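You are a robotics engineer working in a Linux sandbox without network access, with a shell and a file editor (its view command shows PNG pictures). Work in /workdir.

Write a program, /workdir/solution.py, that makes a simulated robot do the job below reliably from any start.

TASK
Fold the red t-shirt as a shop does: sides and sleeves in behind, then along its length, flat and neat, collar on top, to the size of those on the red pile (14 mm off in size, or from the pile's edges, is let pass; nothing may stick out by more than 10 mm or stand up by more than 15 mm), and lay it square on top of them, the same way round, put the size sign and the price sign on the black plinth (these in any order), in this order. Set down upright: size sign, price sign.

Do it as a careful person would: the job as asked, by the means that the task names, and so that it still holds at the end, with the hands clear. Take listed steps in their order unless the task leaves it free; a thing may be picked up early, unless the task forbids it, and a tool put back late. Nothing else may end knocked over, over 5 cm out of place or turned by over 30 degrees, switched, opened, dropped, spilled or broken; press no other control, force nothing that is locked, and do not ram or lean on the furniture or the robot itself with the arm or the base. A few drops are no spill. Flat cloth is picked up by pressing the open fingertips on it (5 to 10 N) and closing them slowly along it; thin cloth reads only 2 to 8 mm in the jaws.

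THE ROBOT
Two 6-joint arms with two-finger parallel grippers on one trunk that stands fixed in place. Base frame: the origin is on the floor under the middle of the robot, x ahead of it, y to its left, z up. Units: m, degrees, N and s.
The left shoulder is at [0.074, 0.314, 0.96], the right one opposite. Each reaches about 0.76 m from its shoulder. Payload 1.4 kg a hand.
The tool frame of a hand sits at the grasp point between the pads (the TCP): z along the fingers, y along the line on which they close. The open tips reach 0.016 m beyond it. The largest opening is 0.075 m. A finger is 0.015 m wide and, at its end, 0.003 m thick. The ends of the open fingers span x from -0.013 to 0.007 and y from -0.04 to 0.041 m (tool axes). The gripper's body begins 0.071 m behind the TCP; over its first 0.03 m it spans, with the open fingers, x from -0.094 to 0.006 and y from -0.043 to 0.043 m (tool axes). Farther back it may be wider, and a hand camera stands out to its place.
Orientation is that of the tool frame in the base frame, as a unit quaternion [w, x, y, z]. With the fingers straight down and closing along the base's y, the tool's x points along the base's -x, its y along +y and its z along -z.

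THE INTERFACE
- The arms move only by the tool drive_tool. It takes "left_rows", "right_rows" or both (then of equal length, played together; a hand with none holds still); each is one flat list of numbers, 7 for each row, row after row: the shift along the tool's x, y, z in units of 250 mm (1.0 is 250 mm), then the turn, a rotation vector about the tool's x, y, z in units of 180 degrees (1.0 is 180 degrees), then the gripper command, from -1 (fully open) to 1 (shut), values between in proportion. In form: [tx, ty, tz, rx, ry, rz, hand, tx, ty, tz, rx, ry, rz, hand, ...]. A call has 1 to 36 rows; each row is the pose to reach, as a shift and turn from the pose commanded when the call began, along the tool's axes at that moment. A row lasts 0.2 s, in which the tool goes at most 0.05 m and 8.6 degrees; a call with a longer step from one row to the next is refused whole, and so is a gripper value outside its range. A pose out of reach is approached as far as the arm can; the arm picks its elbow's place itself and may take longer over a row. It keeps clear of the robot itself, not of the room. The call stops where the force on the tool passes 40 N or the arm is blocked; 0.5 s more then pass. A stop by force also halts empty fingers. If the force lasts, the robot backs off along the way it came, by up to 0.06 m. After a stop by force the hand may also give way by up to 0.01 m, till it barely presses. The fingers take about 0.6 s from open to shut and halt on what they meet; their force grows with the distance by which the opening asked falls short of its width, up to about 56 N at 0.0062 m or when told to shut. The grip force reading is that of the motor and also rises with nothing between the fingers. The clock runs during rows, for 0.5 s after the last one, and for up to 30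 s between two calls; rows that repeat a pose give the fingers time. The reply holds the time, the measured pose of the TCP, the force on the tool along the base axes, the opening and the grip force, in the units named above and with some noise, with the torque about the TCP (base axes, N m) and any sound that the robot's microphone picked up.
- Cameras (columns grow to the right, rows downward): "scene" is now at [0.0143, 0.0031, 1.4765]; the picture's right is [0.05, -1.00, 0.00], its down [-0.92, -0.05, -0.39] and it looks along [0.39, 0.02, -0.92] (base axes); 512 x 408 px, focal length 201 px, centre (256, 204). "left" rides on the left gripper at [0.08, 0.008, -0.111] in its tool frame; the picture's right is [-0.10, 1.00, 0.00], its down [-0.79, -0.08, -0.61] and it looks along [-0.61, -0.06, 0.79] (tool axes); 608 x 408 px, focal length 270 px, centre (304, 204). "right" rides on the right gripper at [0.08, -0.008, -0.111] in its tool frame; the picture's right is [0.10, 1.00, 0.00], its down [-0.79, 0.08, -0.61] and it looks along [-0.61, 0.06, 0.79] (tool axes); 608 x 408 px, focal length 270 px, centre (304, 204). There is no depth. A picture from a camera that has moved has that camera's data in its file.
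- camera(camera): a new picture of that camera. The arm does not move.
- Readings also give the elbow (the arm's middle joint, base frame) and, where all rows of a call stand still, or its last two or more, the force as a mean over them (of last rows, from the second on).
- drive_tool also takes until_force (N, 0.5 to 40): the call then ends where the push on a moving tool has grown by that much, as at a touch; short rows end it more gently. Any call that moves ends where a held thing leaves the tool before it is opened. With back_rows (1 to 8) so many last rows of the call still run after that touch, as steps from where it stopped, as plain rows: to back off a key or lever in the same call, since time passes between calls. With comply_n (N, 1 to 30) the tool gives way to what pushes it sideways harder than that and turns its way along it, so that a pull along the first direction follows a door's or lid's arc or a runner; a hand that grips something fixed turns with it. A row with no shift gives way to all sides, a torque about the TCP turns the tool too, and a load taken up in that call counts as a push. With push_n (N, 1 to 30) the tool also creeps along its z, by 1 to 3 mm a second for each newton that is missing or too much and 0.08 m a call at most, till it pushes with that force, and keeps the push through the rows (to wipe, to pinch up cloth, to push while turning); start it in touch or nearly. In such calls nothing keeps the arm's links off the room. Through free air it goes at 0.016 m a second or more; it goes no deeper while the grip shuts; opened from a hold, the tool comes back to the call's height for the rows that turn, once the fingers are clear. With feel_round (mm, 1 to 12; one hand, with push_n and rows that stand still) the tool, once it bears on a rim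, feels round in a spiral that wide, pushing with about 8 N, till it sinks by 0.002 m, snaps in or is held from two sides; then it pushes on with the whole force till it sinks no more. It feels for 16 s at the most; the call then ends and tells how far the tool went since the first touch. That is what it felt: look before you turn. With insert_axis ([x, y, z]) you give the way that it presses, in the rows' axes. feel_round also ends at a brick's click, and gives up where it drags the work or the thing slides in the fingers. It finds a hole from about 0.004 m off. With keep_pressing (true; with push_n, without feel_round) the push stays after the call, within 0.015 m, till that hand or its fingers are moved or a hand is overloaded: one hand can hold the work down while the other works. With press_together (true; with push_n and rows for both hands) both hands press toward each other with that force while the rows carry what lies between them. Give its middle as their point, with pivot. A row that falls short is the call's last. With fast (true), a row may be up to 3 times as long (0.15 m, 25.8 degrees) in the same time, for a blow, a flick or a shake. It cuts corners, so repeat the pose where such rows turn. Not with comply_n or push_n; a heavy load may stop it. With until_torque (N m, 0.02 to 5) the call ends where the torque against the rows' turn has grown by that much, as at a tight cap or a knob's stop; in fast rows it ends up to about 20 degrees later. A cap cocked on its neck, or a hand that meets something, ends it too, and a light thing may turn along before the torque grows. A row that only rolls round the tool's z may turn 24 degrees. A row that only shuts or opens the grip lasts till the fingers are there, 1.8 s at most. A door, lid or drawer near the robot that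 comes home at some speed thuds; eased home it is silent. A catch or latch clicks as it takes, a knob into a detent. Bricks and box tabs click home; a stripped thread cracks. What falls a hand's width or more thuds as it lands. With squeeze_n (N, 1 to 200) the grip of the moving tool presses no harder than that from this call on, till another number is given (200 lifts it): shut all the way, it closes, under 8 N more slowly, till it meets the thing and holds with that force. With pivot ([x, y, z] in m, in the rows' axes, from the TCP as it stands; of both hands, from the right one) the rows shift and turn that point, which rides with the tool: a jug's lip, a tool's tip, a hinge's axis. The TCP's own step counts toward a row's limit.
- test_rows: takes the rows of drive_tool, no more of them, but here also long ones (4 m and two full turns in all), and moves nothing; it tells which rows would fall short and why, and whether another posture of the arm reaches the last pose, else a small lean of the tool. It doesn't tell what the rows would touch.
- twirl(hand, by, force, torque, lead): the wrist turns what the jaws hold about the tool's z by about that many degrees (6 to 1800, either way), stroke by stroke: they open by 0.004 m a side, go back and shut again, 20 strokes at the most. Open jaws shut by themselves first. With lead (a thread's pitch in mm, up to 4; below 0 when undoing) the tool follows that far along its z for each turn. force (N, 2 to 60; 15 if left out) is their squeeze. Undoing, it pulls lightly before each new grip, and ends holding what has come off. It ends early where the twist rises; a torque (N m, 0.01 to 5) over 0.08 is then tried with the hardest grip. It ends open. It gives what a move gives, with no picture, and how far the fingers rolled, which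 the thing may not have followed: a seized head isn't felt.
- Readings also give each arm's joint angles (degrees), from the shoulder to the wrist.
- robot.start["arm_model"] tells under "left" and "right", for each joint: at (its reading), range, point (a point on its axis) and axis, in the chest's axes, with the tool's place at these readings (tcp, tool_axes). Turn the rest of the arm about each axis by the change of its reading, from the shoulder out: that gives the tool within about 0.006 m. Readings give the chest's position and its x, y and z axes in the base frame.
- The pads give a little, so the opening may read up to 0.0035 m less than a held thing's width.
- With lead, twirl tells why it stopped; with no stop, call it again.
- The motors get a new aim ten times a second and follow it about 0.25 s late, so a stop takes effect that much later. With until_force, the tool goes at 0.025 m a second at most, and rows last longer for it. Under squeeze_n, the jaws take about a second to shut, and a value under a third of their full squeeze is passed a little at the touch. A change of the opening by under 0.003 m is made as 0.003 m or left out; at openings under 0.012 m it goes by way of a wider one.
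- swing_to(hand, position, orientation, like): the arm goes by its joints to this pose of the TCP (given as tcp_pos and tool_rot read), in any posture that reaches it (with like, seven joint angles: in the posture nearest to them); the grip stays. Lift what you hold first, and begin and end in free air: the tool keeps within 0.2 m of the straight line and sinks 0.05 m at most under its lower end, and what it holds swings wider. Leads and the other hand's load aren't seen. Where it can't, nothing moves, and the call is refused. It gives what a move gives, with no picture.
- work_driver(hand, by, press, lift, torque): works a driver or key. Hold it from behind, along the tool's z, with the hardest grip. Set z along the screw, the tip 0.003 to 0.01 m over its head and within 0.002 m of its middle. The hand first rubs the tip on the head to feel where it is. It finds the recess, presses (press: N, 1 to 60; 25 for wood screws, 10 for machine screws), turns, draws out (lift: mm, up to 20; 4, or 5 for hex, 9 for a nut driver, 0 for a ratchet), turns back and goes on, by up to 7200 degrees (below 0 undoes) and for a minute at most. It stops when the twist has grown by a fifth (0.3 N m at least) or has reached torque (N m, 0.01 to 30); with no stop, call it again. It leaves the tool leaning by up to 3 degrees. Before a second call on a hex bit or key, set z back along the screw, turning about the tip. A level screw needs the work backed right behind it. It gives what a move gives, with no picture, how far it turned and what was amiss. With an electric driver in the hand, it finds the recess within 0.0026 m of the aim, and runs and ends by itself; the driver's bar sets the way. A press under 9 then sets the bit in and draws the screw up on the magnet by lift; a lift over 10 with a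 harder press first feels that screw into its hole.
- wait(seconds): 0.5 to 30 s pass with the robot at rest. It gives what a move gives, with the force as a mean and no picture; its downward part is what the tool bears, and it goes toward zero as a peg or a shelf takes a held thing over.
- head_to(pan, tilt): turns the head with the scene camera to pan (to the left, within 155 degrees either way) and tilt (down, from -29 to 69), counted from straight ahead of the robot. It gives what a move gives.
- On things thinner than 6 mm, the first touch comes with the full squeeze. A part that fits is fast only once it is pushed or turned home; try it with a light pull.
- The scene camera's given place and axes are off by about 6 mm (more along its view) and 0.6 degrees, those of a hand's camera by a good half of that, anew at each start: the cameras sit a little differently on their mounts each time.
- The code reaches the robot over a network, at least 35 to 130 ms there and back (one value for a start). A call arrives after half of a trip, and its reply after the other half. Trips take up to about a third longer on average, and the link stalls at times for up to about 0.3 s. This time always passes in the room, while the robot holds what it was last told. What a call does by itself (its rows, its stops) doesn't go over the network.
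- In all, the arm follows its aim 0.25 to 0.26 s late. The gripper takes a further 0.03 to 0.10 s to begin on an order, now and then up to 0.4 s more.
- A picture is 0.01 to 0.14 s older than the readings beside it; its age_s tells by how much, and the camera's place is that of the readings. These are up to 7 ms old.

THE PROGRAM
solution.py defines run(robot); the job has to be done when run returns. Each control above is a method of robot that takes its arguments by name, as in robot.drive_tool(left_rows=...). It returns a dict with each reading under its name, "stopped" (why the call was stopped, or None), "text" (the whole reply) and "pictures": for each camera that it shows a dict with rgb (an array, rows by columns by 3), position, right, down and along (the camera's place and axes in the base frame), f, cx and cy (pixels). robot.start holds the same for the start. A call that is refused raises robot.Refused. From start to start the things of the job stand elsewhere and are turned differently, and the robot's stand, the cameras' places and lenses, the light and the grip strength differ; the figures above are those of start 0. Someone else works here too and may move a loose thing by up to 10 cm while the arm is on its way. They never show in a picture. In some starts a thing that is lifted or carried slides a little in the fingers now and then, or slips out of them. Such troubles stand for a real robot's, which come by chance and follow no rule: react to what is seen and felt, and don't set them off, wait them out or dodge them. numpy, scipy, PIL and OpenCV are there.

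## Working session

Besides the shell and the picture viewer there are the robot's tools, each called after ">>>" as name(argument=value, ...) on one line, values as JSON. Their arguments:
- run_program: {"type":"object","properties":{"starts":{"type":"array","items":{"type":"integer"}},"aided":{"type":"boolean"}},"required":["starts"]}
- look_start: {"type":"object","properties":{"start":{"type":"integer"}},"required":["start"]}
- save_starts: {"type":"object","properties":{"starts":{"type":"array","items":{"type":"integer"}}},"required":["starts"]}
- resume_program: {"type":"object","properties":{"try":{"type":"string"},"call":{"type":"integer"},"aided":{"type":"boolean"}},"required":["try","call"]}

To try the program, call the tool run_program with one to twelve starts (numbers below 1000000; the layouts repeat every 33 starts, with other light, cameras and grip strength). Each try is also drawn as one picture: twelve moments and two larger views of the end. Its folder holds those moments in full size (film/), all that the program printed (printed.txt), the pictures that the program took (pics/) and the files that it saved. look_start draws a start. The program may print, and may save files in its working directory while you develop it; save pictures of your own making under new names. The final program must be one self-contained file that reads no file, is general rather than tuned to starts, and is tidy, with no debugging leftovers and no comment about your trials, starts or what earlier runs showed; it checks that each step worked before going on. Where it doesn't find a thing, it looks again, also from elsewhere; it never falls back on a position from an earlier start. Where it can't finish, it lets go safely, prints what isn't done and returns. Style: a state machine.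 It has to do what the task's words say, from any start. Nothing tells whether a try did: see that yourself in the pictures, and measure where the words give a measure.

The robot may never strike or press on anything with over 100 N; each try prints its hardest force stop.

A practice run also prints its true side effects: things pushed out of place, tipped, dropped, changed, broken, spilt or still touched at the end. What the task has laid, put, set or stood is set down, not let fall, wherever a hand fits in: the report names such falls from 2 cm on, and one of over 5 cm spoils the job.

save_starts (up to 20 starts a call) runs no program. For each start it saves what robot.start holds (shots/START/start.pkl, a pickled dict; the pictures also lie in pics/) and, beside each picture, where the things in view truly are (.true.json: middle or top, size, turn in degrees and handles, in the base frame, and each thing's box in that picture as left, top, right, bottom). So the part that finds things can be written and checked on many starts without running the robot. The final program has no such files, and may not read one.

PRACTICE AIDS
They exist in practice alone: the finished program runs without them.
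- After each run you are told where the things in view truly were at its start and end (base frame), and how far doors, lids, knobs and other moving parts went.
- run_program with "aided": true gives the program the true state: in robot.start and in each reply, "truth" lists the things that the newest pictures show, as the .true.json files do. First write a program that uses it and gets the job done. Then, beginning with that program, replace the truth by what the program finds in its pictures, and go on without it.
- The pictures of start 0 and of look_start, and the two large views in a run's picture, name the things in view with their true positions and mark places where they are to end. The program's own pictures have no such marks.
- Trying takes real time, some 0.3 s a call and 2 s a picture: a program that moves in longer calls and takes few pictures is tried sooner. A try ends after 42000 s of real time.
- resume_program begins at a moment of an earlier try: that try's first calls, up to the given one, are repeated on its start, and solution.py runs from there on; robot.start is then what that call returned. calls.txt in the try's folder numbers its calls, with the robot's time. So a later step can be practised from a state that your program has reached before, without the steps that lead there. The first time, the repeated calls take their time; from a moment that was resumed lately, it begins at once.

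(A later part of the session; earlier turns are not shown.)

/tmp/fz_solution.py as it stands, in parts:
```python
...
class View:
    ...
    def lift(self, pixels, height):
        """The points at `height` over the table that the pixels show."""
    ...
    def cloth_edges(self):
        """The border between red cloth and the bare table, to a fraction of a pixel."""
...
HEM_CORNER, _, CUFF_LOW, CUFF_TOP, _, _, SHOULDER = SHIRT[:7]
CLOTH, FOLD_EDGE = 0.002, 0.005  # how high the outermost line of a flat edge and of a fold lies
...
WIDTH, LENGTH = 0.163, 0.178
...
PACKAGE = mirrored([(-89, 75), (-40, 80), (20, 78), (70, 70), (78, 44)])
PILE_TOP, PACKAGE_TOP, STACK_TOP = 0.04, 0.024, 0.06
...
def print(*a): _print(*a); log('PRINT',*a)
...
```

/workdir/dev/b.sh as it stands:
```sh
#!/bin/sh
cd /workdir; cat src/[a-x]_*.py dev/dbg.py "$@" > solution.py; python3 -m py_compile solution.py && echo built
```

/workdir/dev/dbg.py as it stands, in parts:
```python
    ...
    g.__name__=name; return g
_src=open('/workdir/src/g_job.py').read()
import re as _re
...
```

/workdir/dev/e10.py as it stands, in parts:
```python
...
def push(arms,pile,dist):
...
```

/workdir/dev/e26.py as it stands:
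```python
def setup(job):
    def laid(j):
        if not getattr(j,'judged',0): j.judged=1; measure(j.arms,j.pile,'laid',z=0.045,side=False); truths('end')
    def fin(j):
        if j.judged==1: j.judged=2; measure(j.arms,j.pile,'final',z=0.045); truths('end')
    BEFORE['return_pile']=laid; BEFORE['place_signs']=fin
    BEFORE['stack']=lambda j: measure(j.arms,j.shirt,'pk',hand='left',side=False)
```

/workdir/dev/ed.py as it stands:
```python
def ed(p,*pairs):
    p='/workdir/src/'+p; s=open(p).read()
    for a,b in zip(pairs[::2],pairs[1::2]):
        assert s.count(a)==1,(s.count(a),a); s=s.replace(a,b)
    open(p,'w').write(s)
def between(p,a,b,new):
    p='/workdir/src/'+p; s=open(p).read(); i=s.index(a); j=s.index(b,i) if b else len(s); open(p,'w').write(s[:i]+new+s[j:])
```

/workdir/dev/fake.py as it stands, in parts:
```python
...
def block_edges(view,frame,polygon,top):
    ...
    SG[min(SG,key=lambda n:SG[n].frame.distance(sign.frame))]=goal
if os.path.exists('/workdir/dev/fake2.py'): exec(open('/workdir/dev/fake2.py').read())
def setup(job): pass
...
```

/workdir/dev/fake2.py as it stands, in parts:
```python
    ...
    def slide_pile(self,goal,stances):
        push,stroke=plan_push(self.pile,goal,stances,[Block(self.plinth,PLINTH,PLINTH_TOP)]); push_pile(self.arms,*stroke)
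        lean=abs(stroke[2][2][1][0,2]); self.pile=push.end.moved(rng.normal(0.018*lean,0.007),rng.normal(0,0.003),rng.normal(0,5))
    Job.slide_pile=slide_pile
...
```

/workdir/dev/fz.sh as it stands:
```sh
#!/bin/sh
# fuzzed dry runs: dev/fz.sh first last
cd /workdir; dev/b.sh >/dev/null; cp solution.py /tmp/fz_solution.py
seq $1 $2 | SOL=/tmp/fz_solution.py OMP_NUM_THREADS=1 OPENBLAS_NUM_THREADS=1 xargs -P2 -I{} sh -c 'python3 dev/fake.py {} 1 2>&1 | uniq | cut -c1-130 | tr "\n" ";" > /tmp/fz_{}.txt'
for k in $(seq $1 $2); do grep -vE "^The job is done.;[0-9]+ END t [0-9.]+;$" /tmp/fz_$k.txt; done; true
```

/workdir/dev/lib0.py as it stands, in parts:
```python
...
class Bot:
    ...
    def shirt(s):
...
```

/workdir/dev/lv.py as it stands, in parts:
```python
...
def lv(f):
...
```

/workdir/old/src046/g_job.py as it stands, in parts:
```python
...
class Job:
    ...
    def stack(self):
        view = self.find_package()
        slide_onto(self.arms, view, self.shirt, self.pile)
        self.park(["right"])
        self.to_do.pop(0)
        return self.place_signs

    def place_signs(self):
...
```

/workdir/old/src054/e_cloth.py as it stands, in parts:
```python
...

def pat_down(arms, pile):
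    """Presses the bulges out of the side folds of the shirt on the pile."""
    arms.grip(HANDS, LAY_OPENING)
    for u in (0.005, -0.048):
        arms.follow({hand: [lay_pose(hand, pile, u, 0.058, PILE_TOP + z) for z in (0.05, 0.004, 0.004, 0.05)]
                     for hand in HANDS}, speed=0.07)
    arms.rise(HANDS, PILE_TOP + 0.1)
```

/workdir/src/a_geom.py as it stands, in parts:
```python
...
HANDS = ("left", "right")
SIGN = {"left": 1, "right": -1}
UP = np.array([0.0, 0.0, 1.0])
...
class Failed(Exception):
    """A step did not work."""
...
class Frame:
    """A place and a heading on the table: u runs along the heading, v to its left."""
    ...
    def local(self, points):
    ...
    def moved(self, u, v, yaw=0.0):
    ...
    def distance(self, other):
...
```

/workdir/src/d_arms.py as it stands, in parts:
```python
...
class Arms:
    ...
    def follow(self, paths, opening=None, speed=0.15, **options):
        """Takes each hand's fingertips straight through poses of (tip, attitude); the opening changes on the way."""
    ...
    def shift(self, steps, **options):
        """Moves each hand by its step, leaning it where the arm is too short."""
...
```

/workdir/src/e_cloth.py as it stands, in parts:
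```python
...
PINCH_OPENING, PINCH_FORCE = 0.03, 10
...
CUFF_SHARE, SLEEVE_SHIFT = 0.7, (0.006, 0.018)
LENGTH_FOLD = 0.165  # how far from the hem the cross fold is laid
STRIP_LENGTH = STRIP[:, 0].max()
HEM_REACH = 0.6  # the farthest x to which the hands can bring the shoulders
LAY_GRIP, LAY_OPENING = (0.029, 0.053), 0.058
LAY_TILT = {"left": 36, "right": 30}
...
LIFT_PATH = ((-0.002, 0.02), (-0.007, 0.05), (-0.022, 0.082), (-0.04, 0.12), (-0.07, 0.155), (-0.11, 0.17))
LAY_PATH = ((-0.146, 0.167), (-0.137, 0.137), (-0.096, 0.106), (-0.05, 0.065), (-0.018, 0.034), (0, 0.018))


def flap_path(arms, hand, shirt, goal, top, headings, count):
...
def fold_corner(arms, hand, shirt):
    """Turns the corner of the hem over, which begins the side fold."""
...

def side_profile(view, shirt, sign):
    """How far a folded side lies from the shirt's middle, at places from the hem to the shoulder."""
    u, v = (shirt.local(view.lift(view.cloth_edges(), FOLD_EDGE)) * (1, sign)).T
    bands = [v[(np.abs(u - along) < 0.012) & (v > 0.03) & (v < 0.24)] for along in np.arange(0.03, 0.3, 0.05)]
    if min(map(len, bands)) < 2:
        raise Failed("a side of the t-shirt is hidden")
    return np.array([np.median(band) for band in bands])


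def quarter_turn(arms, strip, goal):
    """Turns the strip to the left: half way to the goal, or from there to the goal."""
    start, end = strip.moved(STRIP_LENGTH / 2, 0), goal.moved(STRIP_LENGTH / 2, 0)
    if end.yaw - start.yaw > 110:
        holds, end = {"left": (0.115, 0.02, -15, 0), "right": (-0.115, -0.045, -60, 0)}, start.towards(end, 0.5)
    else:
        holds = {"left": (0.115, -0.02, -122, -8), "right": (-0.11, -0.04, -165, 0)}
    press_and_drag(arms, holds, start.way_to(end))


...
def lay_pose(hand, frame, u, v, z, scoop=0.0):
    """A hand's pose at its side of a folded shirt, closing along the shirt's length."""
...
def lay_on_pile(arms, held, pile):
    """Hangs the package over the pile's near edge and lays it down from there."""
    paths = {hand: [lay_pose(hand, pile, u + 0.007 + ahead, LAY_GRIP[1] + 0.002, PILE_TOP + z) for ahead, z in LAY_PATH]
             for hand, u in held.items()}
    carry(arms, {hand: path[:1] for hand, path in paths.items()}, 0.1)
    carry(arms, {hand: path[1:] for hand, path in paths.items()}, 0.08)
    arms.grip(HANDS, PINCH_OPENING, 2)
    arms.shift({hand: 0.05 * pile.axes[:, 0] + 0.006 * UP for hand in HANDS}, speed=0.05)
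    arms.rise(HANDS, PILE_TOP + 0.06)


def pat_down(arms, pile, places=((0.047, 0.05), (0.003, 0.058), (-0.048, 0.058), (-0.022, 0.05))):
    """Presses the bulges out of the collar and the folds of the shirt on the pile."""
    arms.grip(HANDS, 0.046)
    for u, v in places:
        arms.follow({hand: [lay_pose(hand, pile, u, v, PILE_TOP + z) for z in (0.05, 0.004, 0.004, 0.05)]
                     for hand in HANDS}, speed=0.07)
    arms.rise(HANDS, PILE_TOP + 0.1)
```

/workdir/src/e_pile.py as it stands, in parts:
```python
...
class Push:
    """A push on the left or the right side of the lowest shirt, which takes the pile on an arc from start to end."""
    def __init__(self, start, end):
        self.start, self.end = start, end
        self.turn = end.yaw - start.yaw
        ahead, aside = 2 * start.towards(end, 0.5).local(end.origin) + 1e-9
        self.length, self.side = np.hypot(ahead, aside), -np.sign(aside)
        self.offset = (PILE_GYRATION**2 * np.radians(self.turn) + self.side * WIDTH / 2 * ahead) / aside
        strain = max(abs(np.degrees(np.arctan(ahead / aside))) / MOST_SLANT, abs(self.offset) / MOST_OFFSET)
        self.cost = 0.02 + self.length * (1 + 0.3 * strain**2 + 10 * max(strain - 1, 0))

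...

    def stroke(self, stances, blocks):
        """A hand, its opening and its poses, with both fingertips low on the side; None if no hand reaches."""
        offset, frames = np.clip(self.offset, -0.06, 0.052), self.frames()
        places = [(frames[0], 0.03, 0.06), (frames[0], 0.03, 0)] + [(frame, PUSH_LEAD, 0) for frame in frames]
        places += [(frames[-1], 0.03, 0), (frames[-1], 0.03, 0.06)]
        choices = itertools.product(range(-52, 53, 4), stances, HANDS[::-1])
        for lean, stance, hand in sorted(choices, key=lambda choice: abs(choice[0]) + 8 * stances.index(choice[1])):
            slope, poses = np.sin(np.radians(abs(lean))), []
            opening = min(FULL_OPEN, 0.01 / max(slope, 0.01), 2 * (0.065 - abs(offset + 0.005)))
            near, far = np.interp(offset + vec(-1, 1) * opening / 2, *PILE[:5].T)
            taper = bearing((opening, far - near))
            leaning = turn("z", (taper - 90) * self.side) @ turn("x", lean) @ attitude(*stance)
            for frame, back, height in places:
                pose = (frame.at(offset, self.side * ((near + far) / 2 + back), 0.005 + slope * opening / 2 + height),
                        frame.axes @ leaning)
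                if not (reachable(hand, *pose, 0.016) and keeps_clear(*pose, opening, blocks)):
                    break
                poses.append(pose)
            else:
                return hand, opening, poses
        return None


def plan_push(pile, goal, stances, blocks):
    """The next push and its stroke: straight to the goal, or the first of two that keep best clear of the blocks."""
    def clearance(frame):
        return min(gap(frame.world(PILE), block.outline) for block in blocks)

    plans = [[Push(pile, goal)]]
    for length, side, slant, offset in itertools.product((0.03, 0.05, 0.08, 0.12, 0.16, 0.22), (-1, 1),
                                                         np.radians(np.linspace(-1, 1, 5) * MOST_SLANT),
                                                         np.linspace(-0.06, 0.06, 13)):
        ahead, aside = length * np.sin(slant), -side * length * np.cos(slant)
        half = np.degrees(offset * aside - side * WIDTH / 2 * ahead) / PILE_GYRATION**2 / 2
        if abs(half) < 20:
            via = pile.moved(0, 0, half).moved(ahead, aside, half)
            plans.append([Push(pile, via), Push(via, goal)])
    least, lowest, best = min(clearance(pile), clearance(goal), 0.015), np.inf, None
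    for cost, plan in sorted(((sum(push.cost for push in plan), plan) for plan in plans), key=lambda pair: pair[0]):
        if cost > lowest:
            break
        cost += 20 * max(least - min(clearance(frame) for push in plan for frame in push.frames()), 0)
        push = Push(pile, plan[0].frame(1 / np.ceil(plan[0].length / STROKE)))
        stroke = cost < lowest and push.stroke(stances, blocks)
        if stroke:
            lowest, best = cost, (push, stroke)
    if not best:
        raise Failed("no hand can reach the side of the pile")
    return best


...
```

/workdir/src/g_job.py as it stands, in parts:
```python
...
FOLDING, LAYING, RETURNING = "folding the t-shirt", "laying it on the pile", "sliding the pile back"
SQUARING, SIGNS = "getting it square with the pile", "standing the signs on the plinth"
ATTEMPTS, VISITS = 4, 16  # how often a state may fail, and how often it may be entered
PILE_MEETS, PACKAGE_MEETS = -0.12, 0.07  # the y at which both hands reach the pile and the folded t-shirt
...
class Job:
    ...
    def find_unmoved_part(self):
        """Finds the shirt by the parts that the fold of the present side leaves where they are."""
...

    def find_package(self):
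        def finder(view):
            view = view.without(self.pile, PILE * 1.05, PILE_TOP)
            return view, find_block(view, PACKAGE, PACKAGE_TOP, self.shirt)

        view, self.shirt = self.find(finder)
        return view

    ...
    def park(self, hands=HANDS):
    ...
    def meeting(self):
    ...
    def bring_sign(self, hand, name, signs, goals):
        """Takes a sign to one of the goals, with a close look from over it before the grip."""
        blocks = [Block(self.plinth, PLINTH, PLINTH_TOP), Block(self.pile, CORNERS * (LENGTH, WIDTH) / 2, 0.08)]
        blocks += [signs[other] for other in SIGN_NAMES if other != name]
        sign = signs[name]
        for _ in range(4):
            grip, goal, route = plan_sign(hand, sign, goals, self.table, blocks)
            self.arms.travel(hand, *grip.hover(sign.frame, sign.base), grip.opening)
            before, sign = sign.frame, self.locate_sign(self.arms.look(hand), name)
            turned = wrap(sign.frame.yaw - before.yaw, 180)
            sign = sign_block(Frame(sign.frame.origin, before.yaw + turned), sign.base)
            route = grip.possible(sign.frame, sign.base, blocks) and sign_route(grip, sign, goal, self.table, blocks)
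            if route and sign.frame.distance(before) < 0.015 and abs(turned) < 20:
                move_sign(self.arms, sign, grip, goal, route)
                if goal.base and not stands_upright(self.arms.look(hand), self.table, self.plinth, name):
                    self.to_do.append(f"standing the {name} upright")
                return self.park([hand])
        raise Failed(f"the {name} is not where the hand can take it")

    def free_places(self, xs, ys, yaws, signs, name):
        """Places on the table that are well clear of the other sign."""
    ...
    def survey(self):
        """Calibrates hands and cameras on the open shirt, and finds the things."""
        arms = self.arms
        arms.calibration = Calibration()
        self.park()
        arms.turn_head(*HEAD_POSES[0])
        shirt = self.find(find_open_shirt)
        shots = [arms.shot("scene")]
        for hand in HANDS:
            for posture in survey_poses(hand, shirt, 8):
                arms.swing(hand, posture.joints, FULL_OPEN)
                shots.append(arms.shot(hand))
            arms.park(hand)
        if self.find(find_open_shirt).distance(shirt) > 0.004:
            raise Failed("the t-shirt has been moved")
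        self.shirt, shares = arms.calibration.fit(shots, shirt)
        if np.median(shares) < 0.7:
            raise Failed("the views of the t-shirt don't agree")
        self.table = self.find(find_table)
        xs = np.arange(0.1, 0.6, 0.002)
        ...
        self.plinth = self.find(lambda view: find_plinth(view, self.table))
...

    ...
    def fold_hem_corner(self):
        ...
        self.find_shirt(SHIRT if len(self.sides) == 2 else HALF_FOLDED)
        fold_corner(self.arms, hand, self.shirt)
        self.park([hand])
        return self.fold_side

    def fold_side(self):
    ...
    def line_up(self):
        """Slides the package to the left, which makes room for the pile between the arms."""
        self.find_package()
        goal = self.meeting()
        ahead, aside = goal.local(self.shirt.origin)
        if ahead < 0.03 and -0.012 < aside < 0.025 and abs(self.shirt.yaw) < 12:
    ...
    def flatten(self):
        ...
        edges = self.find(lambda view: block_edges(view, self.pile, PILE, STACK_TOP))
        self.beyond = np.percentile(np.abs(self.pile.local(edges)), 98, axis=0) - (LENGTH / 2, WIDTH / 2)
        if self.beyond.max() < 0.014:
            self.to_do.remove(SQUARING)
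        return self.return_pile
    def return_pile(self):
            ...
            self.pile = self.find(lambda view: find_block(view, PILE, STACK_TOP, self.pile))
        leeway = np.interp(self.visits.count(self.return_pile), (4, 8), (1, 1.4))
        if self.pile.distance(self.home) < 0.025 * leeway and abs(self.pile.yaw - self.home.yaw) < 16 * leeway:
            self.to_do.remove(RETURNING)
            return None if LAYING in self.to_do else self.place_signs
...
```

```bash
cd /workdir; python3 - <<'E'
exec(open('/workdir/dev/ed.py').read())
between('e_cloth.py','def side_profile','def quarter_turn','''def side_reach(view, shirt, sign, length):
    """How far a side of the shirt reaches out from its middle, over this length from the hem."""
    u, v = (shirt.local(view.lift(view.cloth_edges(), FOLD_EDGE)) * (1, sign)).T
    v = v[(u > 0.008) & (u < length) & (v > 0.03) & (v < 0.16)]
    if len(v) < 3:
        raise Failed("a side of the t-shirt is hidden")
    return np.percentile(v, 90)


''')
ed('e_cloth.py','LENGTH_FOLD = 0.165','LENGTH_FOLD = 0.162','LAY_GRIP, LAY_OPENING = (0.029, 0.053), 0.058','LAY_GRIP, LAY_OPENING = (0.027, 0.053), 0.062',
'''    arms.shift({hand: 0.05 * pile.axes[:, 0] + 0.006 * UP for hand in HANDS}, speed=0.05)
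''','''    ends = {hand: lay_pose(hand, pile, u + 0.06, v, PILE_TOP + 0.024) for hand, u in held.items()}
    arms.follow({hand: [(tip + UP * abs(rot[2, 1]) * PINCH_OPENING / 2, rot)] for hand, (tip, rot) in ends.items()},
                speed=0.05)
''',
'''    """Hangs the package over the pile's near edge and lays it down from there."""
    paths = {hand: [lay_pose(hand, pile, u + 0.007 + ahead, LAY_GRIP[1] + 0.002, PILE_TOP + z) for ahead, z in LAY_PATH]
''','''    """Hangs the package over the pile's near edge, lays it down from there and brushes the shoulders out."""
    v = LAY_GRIP[1] + 0.002
    paths = {hand: [lay_pose(hand, pile, u + 0.007 + ahead, v, PILE_TOP + z) for ahead, z in LAY_PATH]
''',
'def pat_down(arms, pile, places=((0.047, 0.05), (0.003, 0.058), (-0.048, 0.058), (-0.022, 0.05))):','def pat_down(arms, pile):',
'for u, v in places:','for u, v in PATS:',
'''(-0.018, 0.034), (0, 0.018))
''','''(-0.018, 0.034), (0, 0.018))
PATS = ((0.047, 0.05), (0.003, 0.058), (-0.048, 0.058), (-0.022, 0.05))
''')
ed('e_pile.py','''        self.length, self.side = np.hypot(ahead, aside), -np.sign(aside)
''','''        self.ahead, self.length, self.side = ahead, np.hypot(ahead, aside), -np.sign(aside)
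''','''    def stroke(self, stances, blocks):''','''    def aimed(self):
        """The push to aim at: the fingers slip along the side, and their lean drives the pile ahead."""
        drift = 0.06 * self.length + 0.0003 * self.side * self.turn
        return Push(self.start, self.end.moved(0.3 * self.ahead - drift, 0))

    def stroke(self, stances, blocks):''','push.stroke(stances, blocks)\n','push.aimed().stroke(stances, blocks)\n')
ed('g_job.py','''        fold_corner(self.arms, hand, self.shirt)
        self.park([hand])
''','''        fold_corner(self.arms, hand, self.shirt)
        self.park([hand])
        self.check_side(0.04)
''','''        self.park([hand])
        self.sides.pop(0)
''','''        self.park([hand])
        self.check_side(STRIP_LENGTH)
        self.sides.pop(0)
''','''    def find_package(self):''','''    def check_side(self, length):
        view = self.find_unmoved_part()
        if side_reach(view, self.shirt, SIGN[self.sides[0]], length) > 0.118:
            raise Failed("the side did not stay folded")

    def find_package(self):''',
'''        self.park()
        self.to_do.remove(FOLDING)
''','''        self.park()
        self.to_do[self.to_do.index(FOLDING)] = SIZING
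''',
'''        self.find_package()
        goal = self.meeting()
''','''        view = self.find_package()
        size = np.ptp(self.shirt.local(block_edges(view, self.shirt, PACKAGE, PACKAGE_TOP)), axis=0)
        if SIZING in self.to_do and np.abs(size - np.ptp(PACKAGE, axis=0)).max() < LET_PASS:
            self.to_do.remove(SIZING)
        goal = self.meeting()
''',
'''        self.beyond = np.percentile(np.abs(self.pile.local(edges)), 98, axis=0) - (LENGTH / 2, WIDTH / 2)
        if self.beyond.max() < 0.014:
''','''        beyond = np.percentile(np.abs(self.pile.local(edges)), 98, axis=0) - (LENGTH / 2, WIDTH / 2)
        if beyond.max() < LET_PASS:
''',
'''SQUARING, SIGNS = "getting it square with the pile", "standing the signs on the plinth"
''','''SIZING, SQUARING = "getting it to the pile's size", "getting it square with the pile"
SIGNS = "standing the signs on the plinth"
LET_PASS = 0.014
''',
'''        leeway = np.interp(self.visits.count(self.return_pile), (4, 8), (1, 1.4))
        if self.pile.distance(self.home) < 0.025 * leeway and abs(self.pile.yaw - self.home.yaw) < 16 * leeway:
''','''        leeway = np.interp(self.visits.count(self.return_pile), (3, 7), (1, 1.3))
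        if self.pile.distance(self.home) < 0.029 * leeway and abs(self.pile.yaw - self.home.yaw) < 17 * leeway:
''')
E
cat >> dev/fake2.py <<'E'
side_reach=lambda *a:0.08
E
python3 - <<'E'
p='/workdir/dev/fake2.py'; s=open(p).read()
s=s.replace("lean=abs(stroke[2][2][1][0,2]); self.pile=push.end.moved(rng.normal(0.018*lean,0.007),rng.normal(0,0.003),rng.normal(0,5))","lean=abs(stroke[2][2][1][0,2]); a=push.aimed(); self.pile=a.end.moved(rng.normal((0.002+0.01*lean)*a.length/0.12-0.5*a.ahead+0.00027*a.side*a.turn,0.006),rng.normal(0,0.003),rng.normal(0,4))")
open(p,'w').write(s)
E
cat > dev/h47.py <<'E'
exec(open('/workdir/dev/lv.py').read())
import re
for d in sorted(glob.glob('runs/05[45]_start*/')):
    L=open(d+'log.txt').read(); o=[]
    ms=re.findall(r'pic (v\d+_(fold_side|fold_hem_corner|turn_round)_s)\n  found \((\S+) (\S+) (\S+)\)',L)
    for m,(s,l) in zip(ms[1:5],((1,.04),(1,.3545),(-1,.04),(-1,.3545))):
        o.append(round(side_reach(lv(d+m[0]+'.png'),Frame((float(m[2]),float(m[3])),float(m[4])),s,l)*1000))
    print(o,end=' ')
E
python3 dev/h47.py; time dev/fz.sh 33 110
```

```text
[76, 75, 76, 77] [74, 76, 78, 77] [70, 76, 79, 80] [82, 76, 79, 81] [73, 76, 70, 75] [71, 75, 61, 75] [77, 77, 71, 75] [82, 75, 65, 77] [82, 80, 72, 74] [84, 76, 74, 75] [81, 76, 78, 77] [80, 76, 79, 79] [78, 76, 74, 75] [77, 74, 71, 74] [74, 74, 73, 74] [81, 76, 74, 75] [78, 77, 65, 73] [76, 74, 78, 80] [68, 75, 72, 75] [78, 76, 74, 75] [] [85, 80, 78, 77] [80, 76, 73, 76] [78, 76, 131, 139] 
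real	6m18.908s
user	12m17.389s
sys	0m6.844s
```

```bash
cd /workdir; grep -E "STATE|PRINT|PROF" runs/055_start2177/log.txt | head -24 | cut -c1-150
```

```text
STATE survey call 1 t 1.1 shirt None pile None
STATE clear_room call 44 t 64.3 shirt (0.3460 0.1121 -10.8) pile (0.5092 -0.2342 12.5)
STATE centre_shirt call 46 t 64.3 shirt (0.3460 0.1121 -10.8) pile (0.5092 -0.2342 12.5)
  PROF centre_shirt   L  134  133  133  133  nan  nan  130 | R  134  133  134  133  nan  nan  131 | W  267  266  267  266  nan  nan  261
  PROF centre_shirt   L  132  132  132  133  nan  nan  127 | R  130  131  131  132  nan  nan  129 | W  262  263  264  265  nan  nan  256
STATE fold_hem_corner call 58 t 93.1 shirt (0.2701 0.0562 -0.3) pile (0.5092 -0.2342 12.5)
  PROF fold_hem_corner L  132  132  132  133  nan  nan  129 | R  130  131  131  132  nan  nan  129 | W  262  263  263  265  nan  nan  258
STATE fold_side call 70 t 112.9 shirt (0.2701 0.0562 -0.3) pile (0.5092 -0.2342 12.5)
  PROF fold_side      L   77   83   87  126  nan  151  107 | R  133  134  134  134  nan  nan  131 | W  210  217  221  261  nan  nan  238
STATE fold_hem_corner call 83 t 136.1 shirt (0.2650 0.0586 0.5) pile (0.5092 -0.2342 12.5)
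  PROF fold_hem_corner L   69   72   72   74   74   76   77 | R  129  131  133  134  nan  nan  128 | W  199  204  205  209  nan  nan  206
PRINT fold_hem_corner: the fingers did not catch the cloth
STATE fold_hem_corner call 94 t 154.9 shirt (0.2636 0.0544 2.0) pile (0.5092 -0.2342 12.5)
  PROF fold_hem_corner L   68   71   72   74   74   75   77 | R  131  133  134  134  nan  nan  131 | W  199  203  205  208  nan  nan  207
STATE fold_side call 105 t 176.1 shirt (0.2622 0.0550 1.9) pile (0.5092 -0.2342 12.5)
  PROF fold_side      L   68   71   72   74   74   75   75 | R   74   77   83  114  nan  144   99 | W  142  148  154  188  nan  219  174
STATE turn_round call 117 t 201.2 shirt (0.2596 0.0565 1.3) pile (0.5092 -0.2342 12.5)
  PROF turn_round     L   64   68   69   73   73   73   72 | R   76   74   73   73   70   72   73 | W  140  142  142  145  143  146  145
STATE turn_round call 128 t 230.1 shirt (0.2594 0.0612 0.3) pile (0.5092 -0.2342 12.5)
  PROF turn_round     L   63   72   74   75   76   76   75 | R   64   73   75   73   73   71   72 | W  128  145  149  148  148  147  148
STATE turn_round call 139 t 259.6 shirt (0.4363 -0.1286 89.1) pile (0.5092 -0.2342 12.5)
  PROF turn_round     L   66   70   74   73   73   74   73 | R   72   72   73   73   71   73   72 | W  138  142  147  147  145  147  145
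STATE fold_length call 140 t 259.6 shirt (0.6148 0.0439 176.7) pile (0.5092 -0.2342 12.5)
  PROF fold_length    L   66   70   74   73   73   74   74 | R   73   73   73   73   71   73   72 | W  138  143  147  146  144  147  145
```

```bash
cd /workdir; dev/b.sh dev/e26.py; rm -rf old/src056pre; cp -r src old/src056
```

```text
built
```

>>> run_program(starts=[2188,2189,2190,2192,2193,2195,2196,2199,2200,2202,2203,2206], aided=true)

```text
start 2188: the program ran to its end; ended at 666 s after 321 calls; force stops 0; side effects: none; picture: runs/056_start2188/film.png
truly, at the start (base frame, m): red t-shirt middle [0.46, 0.024, 0.742], its own corners (two of the hem, then the upper outer ends) [[0.278, -0.111, 0.742], [0.277, 0.158, 0.745], [0.547, 0.233, 0.743], [0.548, -0.185, 0.743]], the middle of its top edge [0.62, 0.024, 0.742], 100% lying open; size sign middle [0.38, 0.393, 0.761], turned 164.0 degrees; black plinth top [0.315, -0.44, 0.755], turned -90.0 degrees; price sign middle [0.589, 0.198, 0.761], turned -84.0 degrees; folded red t-shirt middle [0.563, -0.399, 0.77], turned -111.0 degrees; folded red t-shirt middle [0.561, -0.4, 0.75], turned -114.0 degrees
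truly, at the end (base frame, m): red t-shirt middle [0.561, -0.399, 0.791], its own corners (two of the hem, then the upper outer ends) [[0.639, -0.402, 0.792], [0.622, -0.447, 0.792], [0.59, -0.359, 0.794], [0.544, -0.421, 0.785]], the middle of its top edge [0.639, -0.437, 0.782], 28% lying open; size sign middle [0.311, -0.486, 0.776], turned 90.0 degrees; black plinth top [0.315, -0.44, 0.755], turned -90.0 degrees; price sign middle [0.312, -0.4, 0.776], turned -89.0 degrees
place_signs: the fingers did not catch the sign
The job is done.

start 2189: the program ran to its end; ended at 555 s after 264 calls; force stops 0; side effects: none; picture: runs/056_start2189/film.png
truly, at the start (base frame, m): red t-shirt middle [0.54, 0.092, 0.742], its own corners (two of the hem, then the upper outer ends) [[0.4, -0.086, 0.742], [0.329, 0.173, 0.745], [0.57, 0.317, 0.743], [0.68, -0.087, 0.743]], the middle of its top edge [0.696, 0.134, 0.742], 100% lying open; size sign middle [0.467, 0.385, 0.761], turned 73.0 degrees; black plinth top [0.365, -0.29, 0.755], turned -90.0 degrees; price sign middle [0.544, 0.45, 0.761], turned 165.0 degrees; folded red t-shirt middle [0.57, -0.276, 0.77], turned -86.0 degrees; folded red t-shirt middle [0.569, -0.272, 0.75], turned -89.0 degrees
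truly, at the end (base frame, m): red t-shirt middle [0.562, -0.271, 0.792], its own corners (two of the hem, then the upper outer ends) [[0.628, -0.253, 0.79], [0.638, -0.308, 0.791], [0.57, -0.233, 0.798], [0.533, -0.261, 0.79]], the middle of its top edge [0.645, -0.263, 0.784], 28% lying open; size sign middle [0.359, -0.334, 0.776], turned -89.0 degrees; black plinth top [0.365, -0.29, 0.755], turned -90.0 degrees; price sign middle [0.359, -0.248, 0.776], turned 91.0 degrees
The job is done.

start 2190: the program ran to its end; ended at 631 s after 286 calls; force stops 0; side effects: none; picture: runs/056_start2190/film.png
truly, at the start (base frame, m): red t-shirt middle [0.472, 0.08, 0.742], its own corners (two of the hem, then the upper outer ends) [[0.332, -0.098, 0.742], [0.261, 0.162, 0.745], [0.502, 0.305, 0.743], [0.612, -0.099, 0.743]], the middle of its top edge [0.628, 0.122, 0.742], 100% lying open; size sign middle [0.324, 0.357, 0.761], turned -120.0 degrees; black plinth top [0.315, -0.29, 0.755], turned -90.0 degrees; price sign middle [0.452, 0.443, 0.761], turned -40.0 degrees; folded red t-shirt middle [0.467, -0.318, 0.77], turned -82.0 degrees; folded red t-shirt middle [0.464, -0.312, 0.75], turned -85.0 degrees
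truly, at the end (base frame, m): red t-shirt middle [0.47, -0.309, 0.791], its own corners (two of the hem, then the upper outer ends) [[0.536, -0.294, 0.79], [0.54, -0.327, 0.791], [0.497, -0.261, 0.795], [0.457, -0.338, 0.788]], the middle of its top edge [0.558, -0.318, 0.782], 27% lying open; size sign middle [0.319, -0.334, 0.776], turned 90.0 degrees; black plinth top [0.315, -0.29, 0.755], turned -90.0 degrees; price sign middle [0.319, -0.247, 0.776], turned -90.0 degrees; folded red t-shirt middle [0.472, -0.312, 0.77], turned -91.0 degrees; folded red t-shirt middle [0.471, -0.313, 0.75], turned -89.0 degrees
The job is done.

start 2192: the program ran to its end; ended at 298 s after 200 calls; force stops 0; side effects: none; picture: runs/056_start2192/film.png
truly, at the start (base frame, m): red t-shirt middle [0.523, -0.073, 0.742], its own corners (two of the hem, then the upper outer ends) [[0.335, -0.2, 0.742], [0.346, 0.069, 0.745], [0.619, 0.132, 0.743], [0.601, -0.286, 0.743]], the middle of its top edge [0.683, -0.08, 0.742], 100% lying open; size sign middle [0.335, 0.18, 0.761], turned 16.0 degrees; black plinth top [0.365, -0.44, 0.755], turned -90.0 degrees; price sign middle [0.546, 0.223, 0.761], turned -72.0 degrees; folded red t-shirt middle [0.573, -0.435, 0.77], turned -75.0 degrees; folded red t-shirt middle [0.57, -0.427, 0.75], turned -77.0 degrees
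truly, at the end (base frame, m): red t-shirt middle [0.454, -0.005, 0.747], its own corners (two of the hem, then the upper outer ends) [[0.293, 0.006, 0.753], [0.286, 0.035, 0.751], [0.52, -0.069, 0.748], [0.54, 0.03, 0.757]], the middle of its top edge [0.613, -0.01, 0.742], 53% lying open; size sign middle [0.342, 0.36, 0.761], turned 1.0 degrees; black plinth top [0.365, -0.44, 0.755], turned -90.0 degrees; price sign middle [0.462, 0.389, 0.761], turned 2.0 degrees
clear_room: the fingers did not catch the sign
fold_side: the t-shirt does not have the shape that it should
fold_side: the sleeve does not lie open
fold_side: the t-shirt does not have the shape that it should
fold_side: the t-shirt does not have the shape that it should
Not done: folding the t-shirt, laying it on the pile, standing the signs on the plinth

start 2193: the program ran to its end; ended at 626 s after 298 calls; force stops 0; side effects: none; picture: runs/056_start2193/film.png
truly, at the start (base frame, m): red t-shirt middle [0.465, 0.016, 0.742], its own corners (two of the hem, then the upper outer ends) [[0.294, -0.133, 0.742], [0.272, 0.136, 0.745], [0.535, 0.232, 0.743], [0.569, -0.185, 0.743]], the middle of its top edge [0.625, 0.029, 0.742], 100% lying open; size sign middle [0.387, 0.221, 0.761], turned -12.0 degrees; black plinth top [0.315, -0.34, 0.755], turned -90.0 degrees; price sign middle [0.313, 0.262, 0.761], turned 66.0 degrees; folded red t-shirt middle [0.455, -0.413, 0.77], turned -98.0 degrees; folded red t-shirt middle [0.452, -0.416, 0.75], turned -101.0 degrees
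truly, at the end (base frame, m): red t-shirt middle [0.446, -0.412, 0.791], its own corners (two of the hem, then the upper outer ends) [[0.516, -0.418, 0.791], [0.504, -0.452, 0.789], [0.463, -0.369, 0.795], [0.423, -0.402, 0.786]], the middle of its top edge [0.532, -0.434, 0.782], 29% lying open; size sign middle [0.312, -0.296, 0.776], turned -90.0 degrees; black plinth top [0.315, -0.34, 0.755], turned -90.0 degrees; price sign middle [0.311, -0.383, 0.776], turned 89.0 degrees; folded red t-shirt middle [0.457, -0.416, 0.77], turned -105.0 degrees; folded red t-shirt middle [0.454, -0.425, 0.75], turned -103.0 degrees
The job is done.

start 2195: the program ran to its end; ended at 658 s after 325 calls; force stops 0; side effects: none; picture: runs/056_start2195/film.png
truly, at the start (base frame, m): red t-shirt middle [0.494, -0.017, 0.742], its own corners (two of the hem, then the upper outer ends) [[0.334, -0.178, 0.742], [0.293, 0.088, 0.745], [0.548, 0.203, 0.743], [0.612, -0.21, 0.743]], the middle of its top edge [0.652, 0.008, 0.742], 100% lying open; size sign middle [0.37, 0.314, 0.761], turned 51.0 degrees; black plinth top [0.315, -0.39, 0.755], turned -90.0 degrees; price sign middle [0.467, 0.331, 0.761], turned 165.0 degrees
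truly, at the end (base frame, m): red t-shirt middle [0.587, -0.347, 0.791], its own corners (two of the hem, then the upper outer ends) [[0.649, -0.352, 0.79], [0.653, -0.379, 0.789], [0.604, -0.291, 0.794], [0.604, -0.369, 0.785]], the middle of its top edge [0.673, -0.354, 0.782], 28% lying open; size sign middle [0.309, -0.438, 0.776], turned -91.0 degrees; black plinth top [0.315, -0.39, 0.755], turned -90.0 degrees; price sign middle [0.31, -0.352, 0.776], turned 89.0 degrees
place_signs: the fingers did not catch the sign
The job is done.

start 2196: the program ran to its end; ended at 673 s after 319 calls; force stops 0; side effects: none; picture: runs/056_start2196/film.png
truly, at the start (base frame, m): red t-shirt middle [0.509, -0.09, 0.742], its own corners (two of the hem, then the upper outer ends) [[0.317, -0.212, 0.742], [0.337, 0.057, 0.745], [0.611, 0.112, 0.743], [0.581, -0.305, 0.743]], the middle of its top edge [0.669, -0.102, 0.742], 100% lying open; size sign middle [0.367, 0.215, 0.761], turned 1.0 degrees; black plinth top [0.365, -0.44, 0.755], turned -90.0 degrees; price sign middle [0.372, 0.287, 0.761], turned 145.0 degrees; folded red t-shirt middle [0.52, -0.454, 0.77], turned -72.0 degrees; folded red t-shirt middle [0.517, -0.447, 0.75], turned -75.0 degrees
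truly, at the end (base frame, m): red t-shirt middle [0.516, -0.455, 0.791], its own corners (two of the hem, then the upper outer ends) [[0.57, -0.414, 0.789], [0.585, -0.467, 0.79], [0.538, -0.418, 0.794], [0.541, -0.493, 0.789]], the middle of its top edge [0.61, -0.452, 0.78], 29% lying open; size sign middle [0.359, -0.394, 0.776], turned -91.0 degrees; black plinth top [0.365, -0.44, 0.755], turned -90.0 degrees; price sign middle [0.358, -0.484, 0.776], turned 89.0 degrees; folded red t-shirt middle [0.517, -0.455, 0.77], turned -84.0 degrees; folded red t-shirt middle [0.518, -0.45, 0.75], turned -83.0 degrees
The job is done.

start 2199: the program ran to its end; ended at 675 s after 317 calls; force stops 0; side effects: none; picture: runs/056_start2199/film.png
truly, at the start (base frame, m): red t-shirt middle [0.547, -0.03, 0.742], its own corners (two of the hem, then the upper outer ends) [[0.382, -0.186, 0.742], [0.349, 0.081, 0.745], [0.608, 0.189, 0.743], [0.659, -0.226, 0.743]], the middle of its top edge [0.706, -0.01, 0.742], 100% lying open; size sign middle [0.392, 0.349, 0.761], turned -58.0 degrees; black plinth top [0.365, -0.39, 0.755], turned -90.0 degrees; price sign middle [0.339, 0.271, 0.761], turned 123.0 degrees
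truly, at the end (base frame, m): red t-shirt middle [0.537, -0.434, 0.791], its own corners (two of the hem, then the upper outer ends) [[0.604, -0.448, 0.791], [0.574, -0.477, 0.792], [0.58, -0.397, 0.797], [0.527, -0.443, 0.785]], the middle of its top edge [0.615, -0.476, 0.782], 29% lying open; size sign middle [0.359, -0.429, 0.776], turned -91.0 degrees; black plinth top [0.365, -0.39, 0.755], turned -90.0 degrees; price sign middle [0.361, -0.345, 0.776], turned 88.0 degrees; folded red t-shirt middle [0.546, -0.437, 0.77], turned -113.0 degrees
The job is done.

start 2200: the program ran to its end; ended at 591 s after 290 calls; force stops 3, the hardest at 47 N; side effects: tee pile was pushed out of place; picture: runs/056_start2200/film.png
truly, at the start (base frame, m): red t-shirt middle [0.473, -0.021, 0.742], its own corners (two of the hem, then the upper outer ends) [[0.327, -0.194, 0.742], [0.265, 0.068, 0.745], [0.511, 0.202, 0.743], [0.607, -0.204, 0.743]], the middle of its top edge [0.63, 0.016, 0.742], 100% lying open; size sign middle [0.247, 0.277, 0.761], turned -47.0 degrees; black plinth top [0.265, -0.39, 0.755], turned -90.0 degrees; price sign middle [0.406, 0.27, 0.761], turned -65.0 degrees
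truly, at the end (base frame, m): red t-shirt middle [0.378, -0.224, 0.791], its own corners (two of the hem, then the upper outer ends) [[0.439, -0.219, 0.794], [0.437, -0.265, 0.789], [0.394, -0.173, 0.797], [0.392, -0.246, 0.788]], the middle of its top edge [0.466, -0.234, 0.782], 29% lying open; size sign middle [0.31, 0.36, 0.761], turned 1.0 degrees; black plinth top [0.265, -0.39, 0.755], turned -90.0 degrees; price sign middle [0.429, 0.387, 0.761], turned 0.0 degrees
return_pile: the hand was stopped while sliding the pile
return_pile: the hand was stopped while sliding the pile
return_pile: the hand was stopped while sliding the pile
return_pile: the hand was stopped while sliding the pile
Not done: standing the signs on the plinth, sliding the pile back

start 2202: the program ran to its end; ended at 641 s after 300 calls; force stops 0; side effects: none; picture: runs/056_start2202/film.png
truly, at the start (base frame, m): red t-shirt middle [0.551, -0.027, 0.742], its own corners (two of the hem, then the upper outer ends) [[0.386, -0.182, 0.742], [0.354, 0.085, 0.745], [0.613, 0.191, 0.743], [0.662, -0.224, 0.743]], the middle of its top edge [0.71, -0.008, 0.742], 100% lying open; size sign middle [0.398, 0.3, 0.761], turned 91.0 degrees; black plinth top [0.365, -0.39, 0.755], turned -90.0 degrees; price sign middle [0.441, 0.371, 0.761], turned 8.0 degrees; folded red t-shirt middle [0.567, -0.373, 0.77], turned -63.0 degrees; folded red t-shirt middle [0.562, -0.367, 0.75], turned -66.0 degrees
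truly, at the end (base frame, m): red t-shirt middle [0.555, -0.367, 0.791], its own corners (two of the hem, then the upper outer ends) [[0.613, -0.333, 0.789], [0.616, -0.381, 0.789], [0.577, -0.322, 0.794], [0.575, -0.4, 0.788]], the middle of its top edge [0.638, -0.346, 0.782], 28% lying open; size sign middle [0.367, -0.348, 0.776], turned 91.0 degrees; black plinth top [0.365, -0.39, 0.755], turned -90.0 degrees; price sign middle [0.368, -0.434, 0.776], turned -87.0 degrees
The job is done.

start 2203: the program ran to its end; ended at 710 s after 342 calls; force stops 1, the hardest at 40 N; side effects: none; picture: runs/056_start2203/film.png
truly, at the start (base frame, m): red t-shirt middle [0.473, -0.074, 0.742], its own corners (two of the hem, then the upper outer ends) [[0.291, -0.209, 0.742], [0.29, 0.06, 0.745], [0.56, 0.135, 0.743], [0.561, -0.283, 0.743]], the middle of its top edge [0.633, -0.074, 0.742], 100% lying open; size sign middle [0.357, 0.118, 0.761], turned -39.0 degrees; black plinth top [0.315, -0.44, 0.755], turned -90.0 degrees; price sign middle [0.593, 0.217, 0.761], turned 30.0 degrees; folded red t-shirt middle [0.498, -0.396, 0.77], turned -60.0 degrees; folded red t-shirt middle [0.492, -0.393, 0.75], turned -63.0 degrees
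truly, at the end (base frame, m): red t-shirt middle [0.489, -0.378, 0.791], its own corners (two of the hem, then the upper outer ends) [[0.55, -0.344, 0.791], [0.569, -0.397, 0.79], [0.482, -0.347, 0.793], [0.492, -0.4, 0.785]], the middle of its top edge [0.574, -0.362, 0.782], 28% lying open; size sign middle [0.31, -0.484, 0.776], turned -92.0 degrees; black plinth top [0.315, -0.44, 0.755], turned -90.0 degrees; price sign middle [0.314, -0.396, 0.776], turned -93.0 degrees; folded red t-shirt middle [0.498, -0.38, 0.77], turned -77.0 degrees; folded red t-shirt middle [0.497, -0.38, 0.75], turned -79.0 degrees
return_pile: the hand was stopped while sliding the pile
The job is done.

start 2206: the program ran to its end; ended at 687 s after 327 calls; force stops 0; side effects: size sign tipped; picture: runs/056_start2206/film.png
truly, at the start (base frame, m): red t-shirt middle [0.491, -0.068, 0.742], its own corners (two of the hem, then the upper outer ends) [[0.327, -0.225, 0.742], [0.293, 0.042, 0.745], [0.551, 0.151, 0.743], [0.604, -0.264, 0.743]], the middle of its top edge [0.65, -0.047, 0.742], 100% lying open; size sign middle [0.331, 0.229, 0.761], turned -93.0 degrees; black plinth top [0.365, -0.44, 0.755], turned -90.0 degrees; price sign middle [0.479, 0.279, 0.761], turned 0.0 degrees
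truly, at the end (base frame, m): red t-shirt middle [0.592, -0.446, 0.791], its own corners (two of the hem, then the upper outer ends) [[0.664, -0.434, 0.791], [0.662, -0.492, 0.788], [0.608, -0.406, 0.794], [0.594, -0.461, 0.785]], the middle of its top edge [0.673, -0.447, 0.782], 29% lying open; size sign middle [0.363, -0.49, 0.781], turned -93.0 degrees; black plinth top [0.365, -0.44, 0.755], turned -90.0 degrees; price sign middle [0.361, -0.396, 0.776], turned -91.0 degrees
The job is done.
```

```bash
cd /workdir; for s in 2200 2203; do echo == $s; awk '/STATE return_pile/,/END/' runs/056_start$s/log.txt | grep -E 'PUSH|NOTOK|TRUE return_pile [TB]' | head -14| cut -c1-330; done; grep -E "STATE fetch_pile" runs/056_start2200/log.txt | cut -c1-150
```

```text
== 2200
  PUSH right open 75 z [ 0.04 -0.31 -0.95] (0.3884 -0.1231 7.4) -> (0.4018 -0.2421 4.3) goal (0.4097 -0.4813 -1.7) offset 1
  #245 t=503.2 r n=16 tip=[395.9 -97.9  -4. ] d=[ 1. 62. -7.] z=[ 0.02 -0.03 -1.  ] F=[-3.2, 25.8, 25.6] w=75.0 gf=0.2 wall=2573   NOTOK
  TRUE return_pile T [0.389, -0.169, 0.77] -96.0 0
  TRUE return_pile B [0.384, -0.174, 0.75] -95.0 0
  #250 t=509.2 r n=5 tip=[ 395.  -127.7  121.7] d=[ -1. -26.   1.] z=[ 0.02 -0.3  -0.95] F=[0.3, -0.4, -2.3] w=75.0 gf=0.0 wall=2603   NOTOK
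  PUSH right open 58 z [ 0.05 -0.4  -0.91] (0.3838 -0.2269 0.1) -> (0.4168 -0.2998 8.7) goal (0.4097 -0.4813 -1.7) offset -40
  #259 t=530.3 r n=14 tip=[ 344.3 -131.5    2.8] d=[-19.  97.   1.] z=[ 0.04 -0.22 -0.97] F=[-0.7, 3.6, 15.8] w=58.0 gf=0.0 wall=2630  ['stops so far: 1, the hardest at 44 N', 'stopped in row 7 (right hand): the force on the tool passed its limit at 44 N (the readings are from after the stop); the commanded pose is now the measu
  TRUE return_pile T [0.387, -0.228, 0.77] -95.0 0
  TRUE return_pile B [0.383, -0.227, 0.75] -93.0 0
  PUSH right open 58 z [ 0.05 -0.4  -0.91] (0.3837 -0.2269 0.1) -> (0.4168 -0.2998 8.7) goal (0.4097 -0.4813 -1.7) offset -40
  #271 t=554.5 r n=14 tip=[ 343.2 -129.4    2.8] d=[-20.  99.   3.] z=[ 0.03 -0.21 -0.98] F=[-0.3, 3.2, 9.3] w=57.7 gf=0.0 wall=2662  ['stops so far: 2, the hardest at 44 N', 'stopped in row 7 (right hand): the force on the tool passed its limit at 44 N (the readings are from after the stop); the commanded pose is now the measur
  TRUE return_pile T [0.387, -0.228, 0.77] -95.0 0
  TRUE return_pile B [0.383, -0.227, 0.75] -93.0 0
  PUSH right open 58 z [ 0.05 -0.4  -0.91] (0.3837 -0.2270 0.2) -> (0.4169 -0.2998 8.8) goal (0.4097 -0.4813 -1.7) offset -40
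== 2203
  PUSH right open 36 z [ 0.31 -0.26 -0.91] (0.4604 -0.1206 8.1) -> (0.4727 -0.2614 15.4) goal (0.5029 -0.3995 22.8) offset 5
  TRUE return_pile T [0.477, -0.233, 0.77] -75.0 0
  TRUE return_pile B [0.475, -0.23, 0.75] -76.0 0
  PUSH right open 64 z [ 0.11 -0.39 -0.91] (0.4838 -0.2396 17.7) -> (0.4915 -0.3197 20.2) goal (0.5029 -0.3995 22.8) offset 17
  TRUE return_pile T [0.5, -0.314, 0.77] -78.0 0
  TRUE return_pile B [0.498, -0.312, 0.75] -78.0 0
  PUSH right open 17 z [ 0.06 -0.4  -0.91] (0.5062 -0.3222 15.3) -> (0.4998 -0.3718 10.0) goal (0.5029 -0.3995 22.8) offset 40
  TRUE return_pile T [0.504, -0.358, 0.77] -100.0 0
  TRUE return_pile B [0.5, -0.368, 0.75] -100.0 0
  PUSH right open 75 z [-0.04 -0.41 -0.91] (0.5084 -0.3663 -6.4) -> (0.5022 -0.4159 12.3) goal (0.5029 -0.3995 22.8) offset -20
  TRUE return_pile T [0.5, -0.41, 0.77] -83.0 0
  TRUE return_pile B [0.499, -0.409, 0.75] -83.0 0
  PUSH right open 25 z [ 0.4   0.08 -0.91] (0.5045 -0.4191 9.7) -> (0.5029 -0.3995 22.8) goal (0.5029 -0.3995 22.8) offset 45
  TRUE return_pile T [0.497, -0.391, 0.77] -71.0 0
STATE fetch_pile call 184 t 352.9 shirt (0.4063 0.0740 0.3) pile (0.4066 -0.4795 -2.3)
STATE fetch_pile call 191 t 367.5 shirt (0.4063 0.0740 0.3) pile (0.4109 -0.3596 -0.2)
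STATE fetch_pile call 198 t 381.8 shirt (0.4063 0.0740 0.3) pile (0.4033 -0.2417 4.5)
STATE fetch_pile call 205 t 397.2 shirt (0.4063 0.0740 0.3) pile (0.4066 -0.1200 4.0)
```

```bash
cd /workdir; awk '/STATE place_signs/,/END/' runs/056_start2206/log.txt | grep -vE "shirt|pic| [TB] " | sed -n 22,52p | cut -c1-170
```

```text
  TRUE place_signs size sign [0.364, 0.0, 0.761] 179.0 0
  TRUE place_signs price sign [0.416, 0.39, 0.761] 0.0 0
  sign size sign (0.3744 0.0009 0.4) 0.0 (array([10.,  1.]), 1)
  sign price sign (0.4248 0.3939 1.0) 0.0 (array([9., 4.]), 1)
  #283 t=610.0 r n=21 tip=[375.   -0.3  79.7] d=[ 1. -1. -0.] z=[ 0. -0. -1.] F=[-4.3, -3.6, -0.1] w=56.2 gf=0.1 wall=2741   
  sign size sign (0.3756 0.0010 0.3) 0.0 (array([12.,  1.]), 1)
  MOVE right heading 0 tilt 0 (0.3756 0.0010 0.3) -> (0.3750 -0.4830 -90.0) 27
  #285 t=612.2 r n=2 tip=[376.    0.6  53. ] d=[ 0. -0. -0.] z=[ 0. -0. -1.] F=[0.2, 0.7, 2.0] w=56.2 gf=0.0 wall=2744   
  #286 t=613.5 r n=4 tip=[375.5   1.1  13.5] d=[-0.  0.  0.] z=[ 0. -0. -1.] F=[0.1, 0.8, 1.6] w=56.2 gf=0.0 wall=2746   
  #287 t=616.7 r n=6 tip=[375.8   0.8  12.9] d=[ 0. -0. -0.] z=[ 0. -0. -1.] F=[-0.4, 0.0, 1.1] w=25.2 gf=28.9 wall=2751 {'squeeze_n': 30}  
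  #288 t=617.8 r n=2 tip=[375.4  -0.1  27.9] d=[-0. -1. -3.] z=[ 0. -0. -1.] F=[-1.4, -0.8, -3.3] w=25.2 gf=29.0 wall=2752   
  #289 t=618.6 r n=1 tip=[375.7   0.6  31.7] d=[-0. -2. -2.] z=[ 0. -0. -1.] F=[-0.6, -0.1, -3.6] w=25.2 gf=29.1 wall=2754   
  #290 t=624.4 r n=26 tip=[ 374.9 -475.7   52.7] d=[-0.  7.  5.] z=[ 0.    0.03 -1.  ] F=[1.1, 2.3, 4.4] w=25.2 gf=28.9 wall=2764   
  #291 t=625.8 r n=4 tip=[ 377.2 -483.2   35.9] d=[ 2. -0.  9.] z=[ 0.01  0.01 -1.  ] F=[-0.6, -2.9, 18.0] w=25.6 gf=31.2 wall=2766   
  #292 t=626.6 r n=1 tip=[ 377.4 -485.9   28.3] d=[ 2. -3.  5.] z=[ 0.01 -0.01 -1.  ] F=[-1.9, -3.1, 12.4] w=25.6 gf=29.9 wall=2767   
  #293 t=629.0 r n=4 tip=[ 374.9 -483.5   23.7] d=[-0. -0.  1.] z=[ 0. -0. -1.] F=[-1.0, 1.5, -0.1] w=56.2 gf=0.2 wall=2770 {'squeeze_n': 200}  
  #294 t=630.8 r n=6 tip=[ 374.8 -483.    93.8] d=[-0.  0. -0.] z=[ 0. -0. -1.] F=[3.0, -1.1, -1.8] w=56.2 gf=0.0 wall=2771   
  #296 t=633.8 r n=8 tip=[ 192.3 -587.7  233.7] d=[-0. -2. -1.] z=[ 0.06 -0.08 -1.  ] F=[-1.0, 4.1, -3.5] w=56.2 gf=0.1 wall=2775   
  TRUE place_signs size sign [0.363, -0.49, 0.781] -93.0 90
  TRUE place_signs price sign [0.416, 0.39, 0.761] 0.0 0
  sign size sign (0.3770 -0.4947 -84.8) 0.015 (array([14., -5.]), 8)
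  sign price sign (0.4250 0.3939 1.2) 0.0 (array([9., 4.]), 1)
  #299 t=637.3 l n=11 tip=[425.  394.2  79.9] d=[-0.  0. -0.] z=[ 0. -0. -1.] F=[-7.0, -2.5, 0.6] w=56.5 gf=0.0 wall=2780   
  sign price sign (0.4214 0.3923 -0.4) 0.0 (array([5., 2.]), 0)
  MOVE left heading 0 tilt 0 (0.4214 0.3923 -0.4) -> (0.3750 0.0000 0.0) 21
  #301 t=638.7 l n=2 tip=[422.1 393.2  53.8] d=[1. 1. 1.] z=[ 0. -0. -1.] F=[-0.3, -0.3, 0.5] w=56.5 gf=0.1 wall=2782   
  #302 t=640.1 l n=4 tip=[420.8 392.9  14.6] d=[-1.  1.  2.] z=[ 0. -0. -1.] F=[-5.6, -0.7, 2.6] w=56.5 gf=0.1 wall=2783   
  #303 t=643.1 l n=6 tip=[421.  393.1  13.8] d=[-0.  1.  1.] z=[-0. -0. -1.] F=[0.1, 0.1, -0.1] w=25.6 gf=28.9 wall=2786 {'squeeze_n': 30}  
  #304 t=644.1 l n=2 tip=[421.4 392.4  30.4] d=[ 0.  0. -1.] z=[-0.01 -0.   -1.  ] F=[-0.4, 0.3, -2.1] w=25.6 gf=27.9 wall=2788   
  #305 t=648.7 l n=20 tip=[376.1  -0.5  33.4] d=[ 1. -0.  0.] z=[ 0. -0. -1.] F=[-7.3, 6.0, 0.4] w=25.6 gf=28.4 wall=2795   
  #306 t=650.1 l n=4 tip=[375.6  -0.6  14.9] d=[ 1. -1.  2.] z=[ 0. -0. -1.] F=[4.9, -4.7, 4.1] w=25.6 gf=28.2 wall=2797   
```

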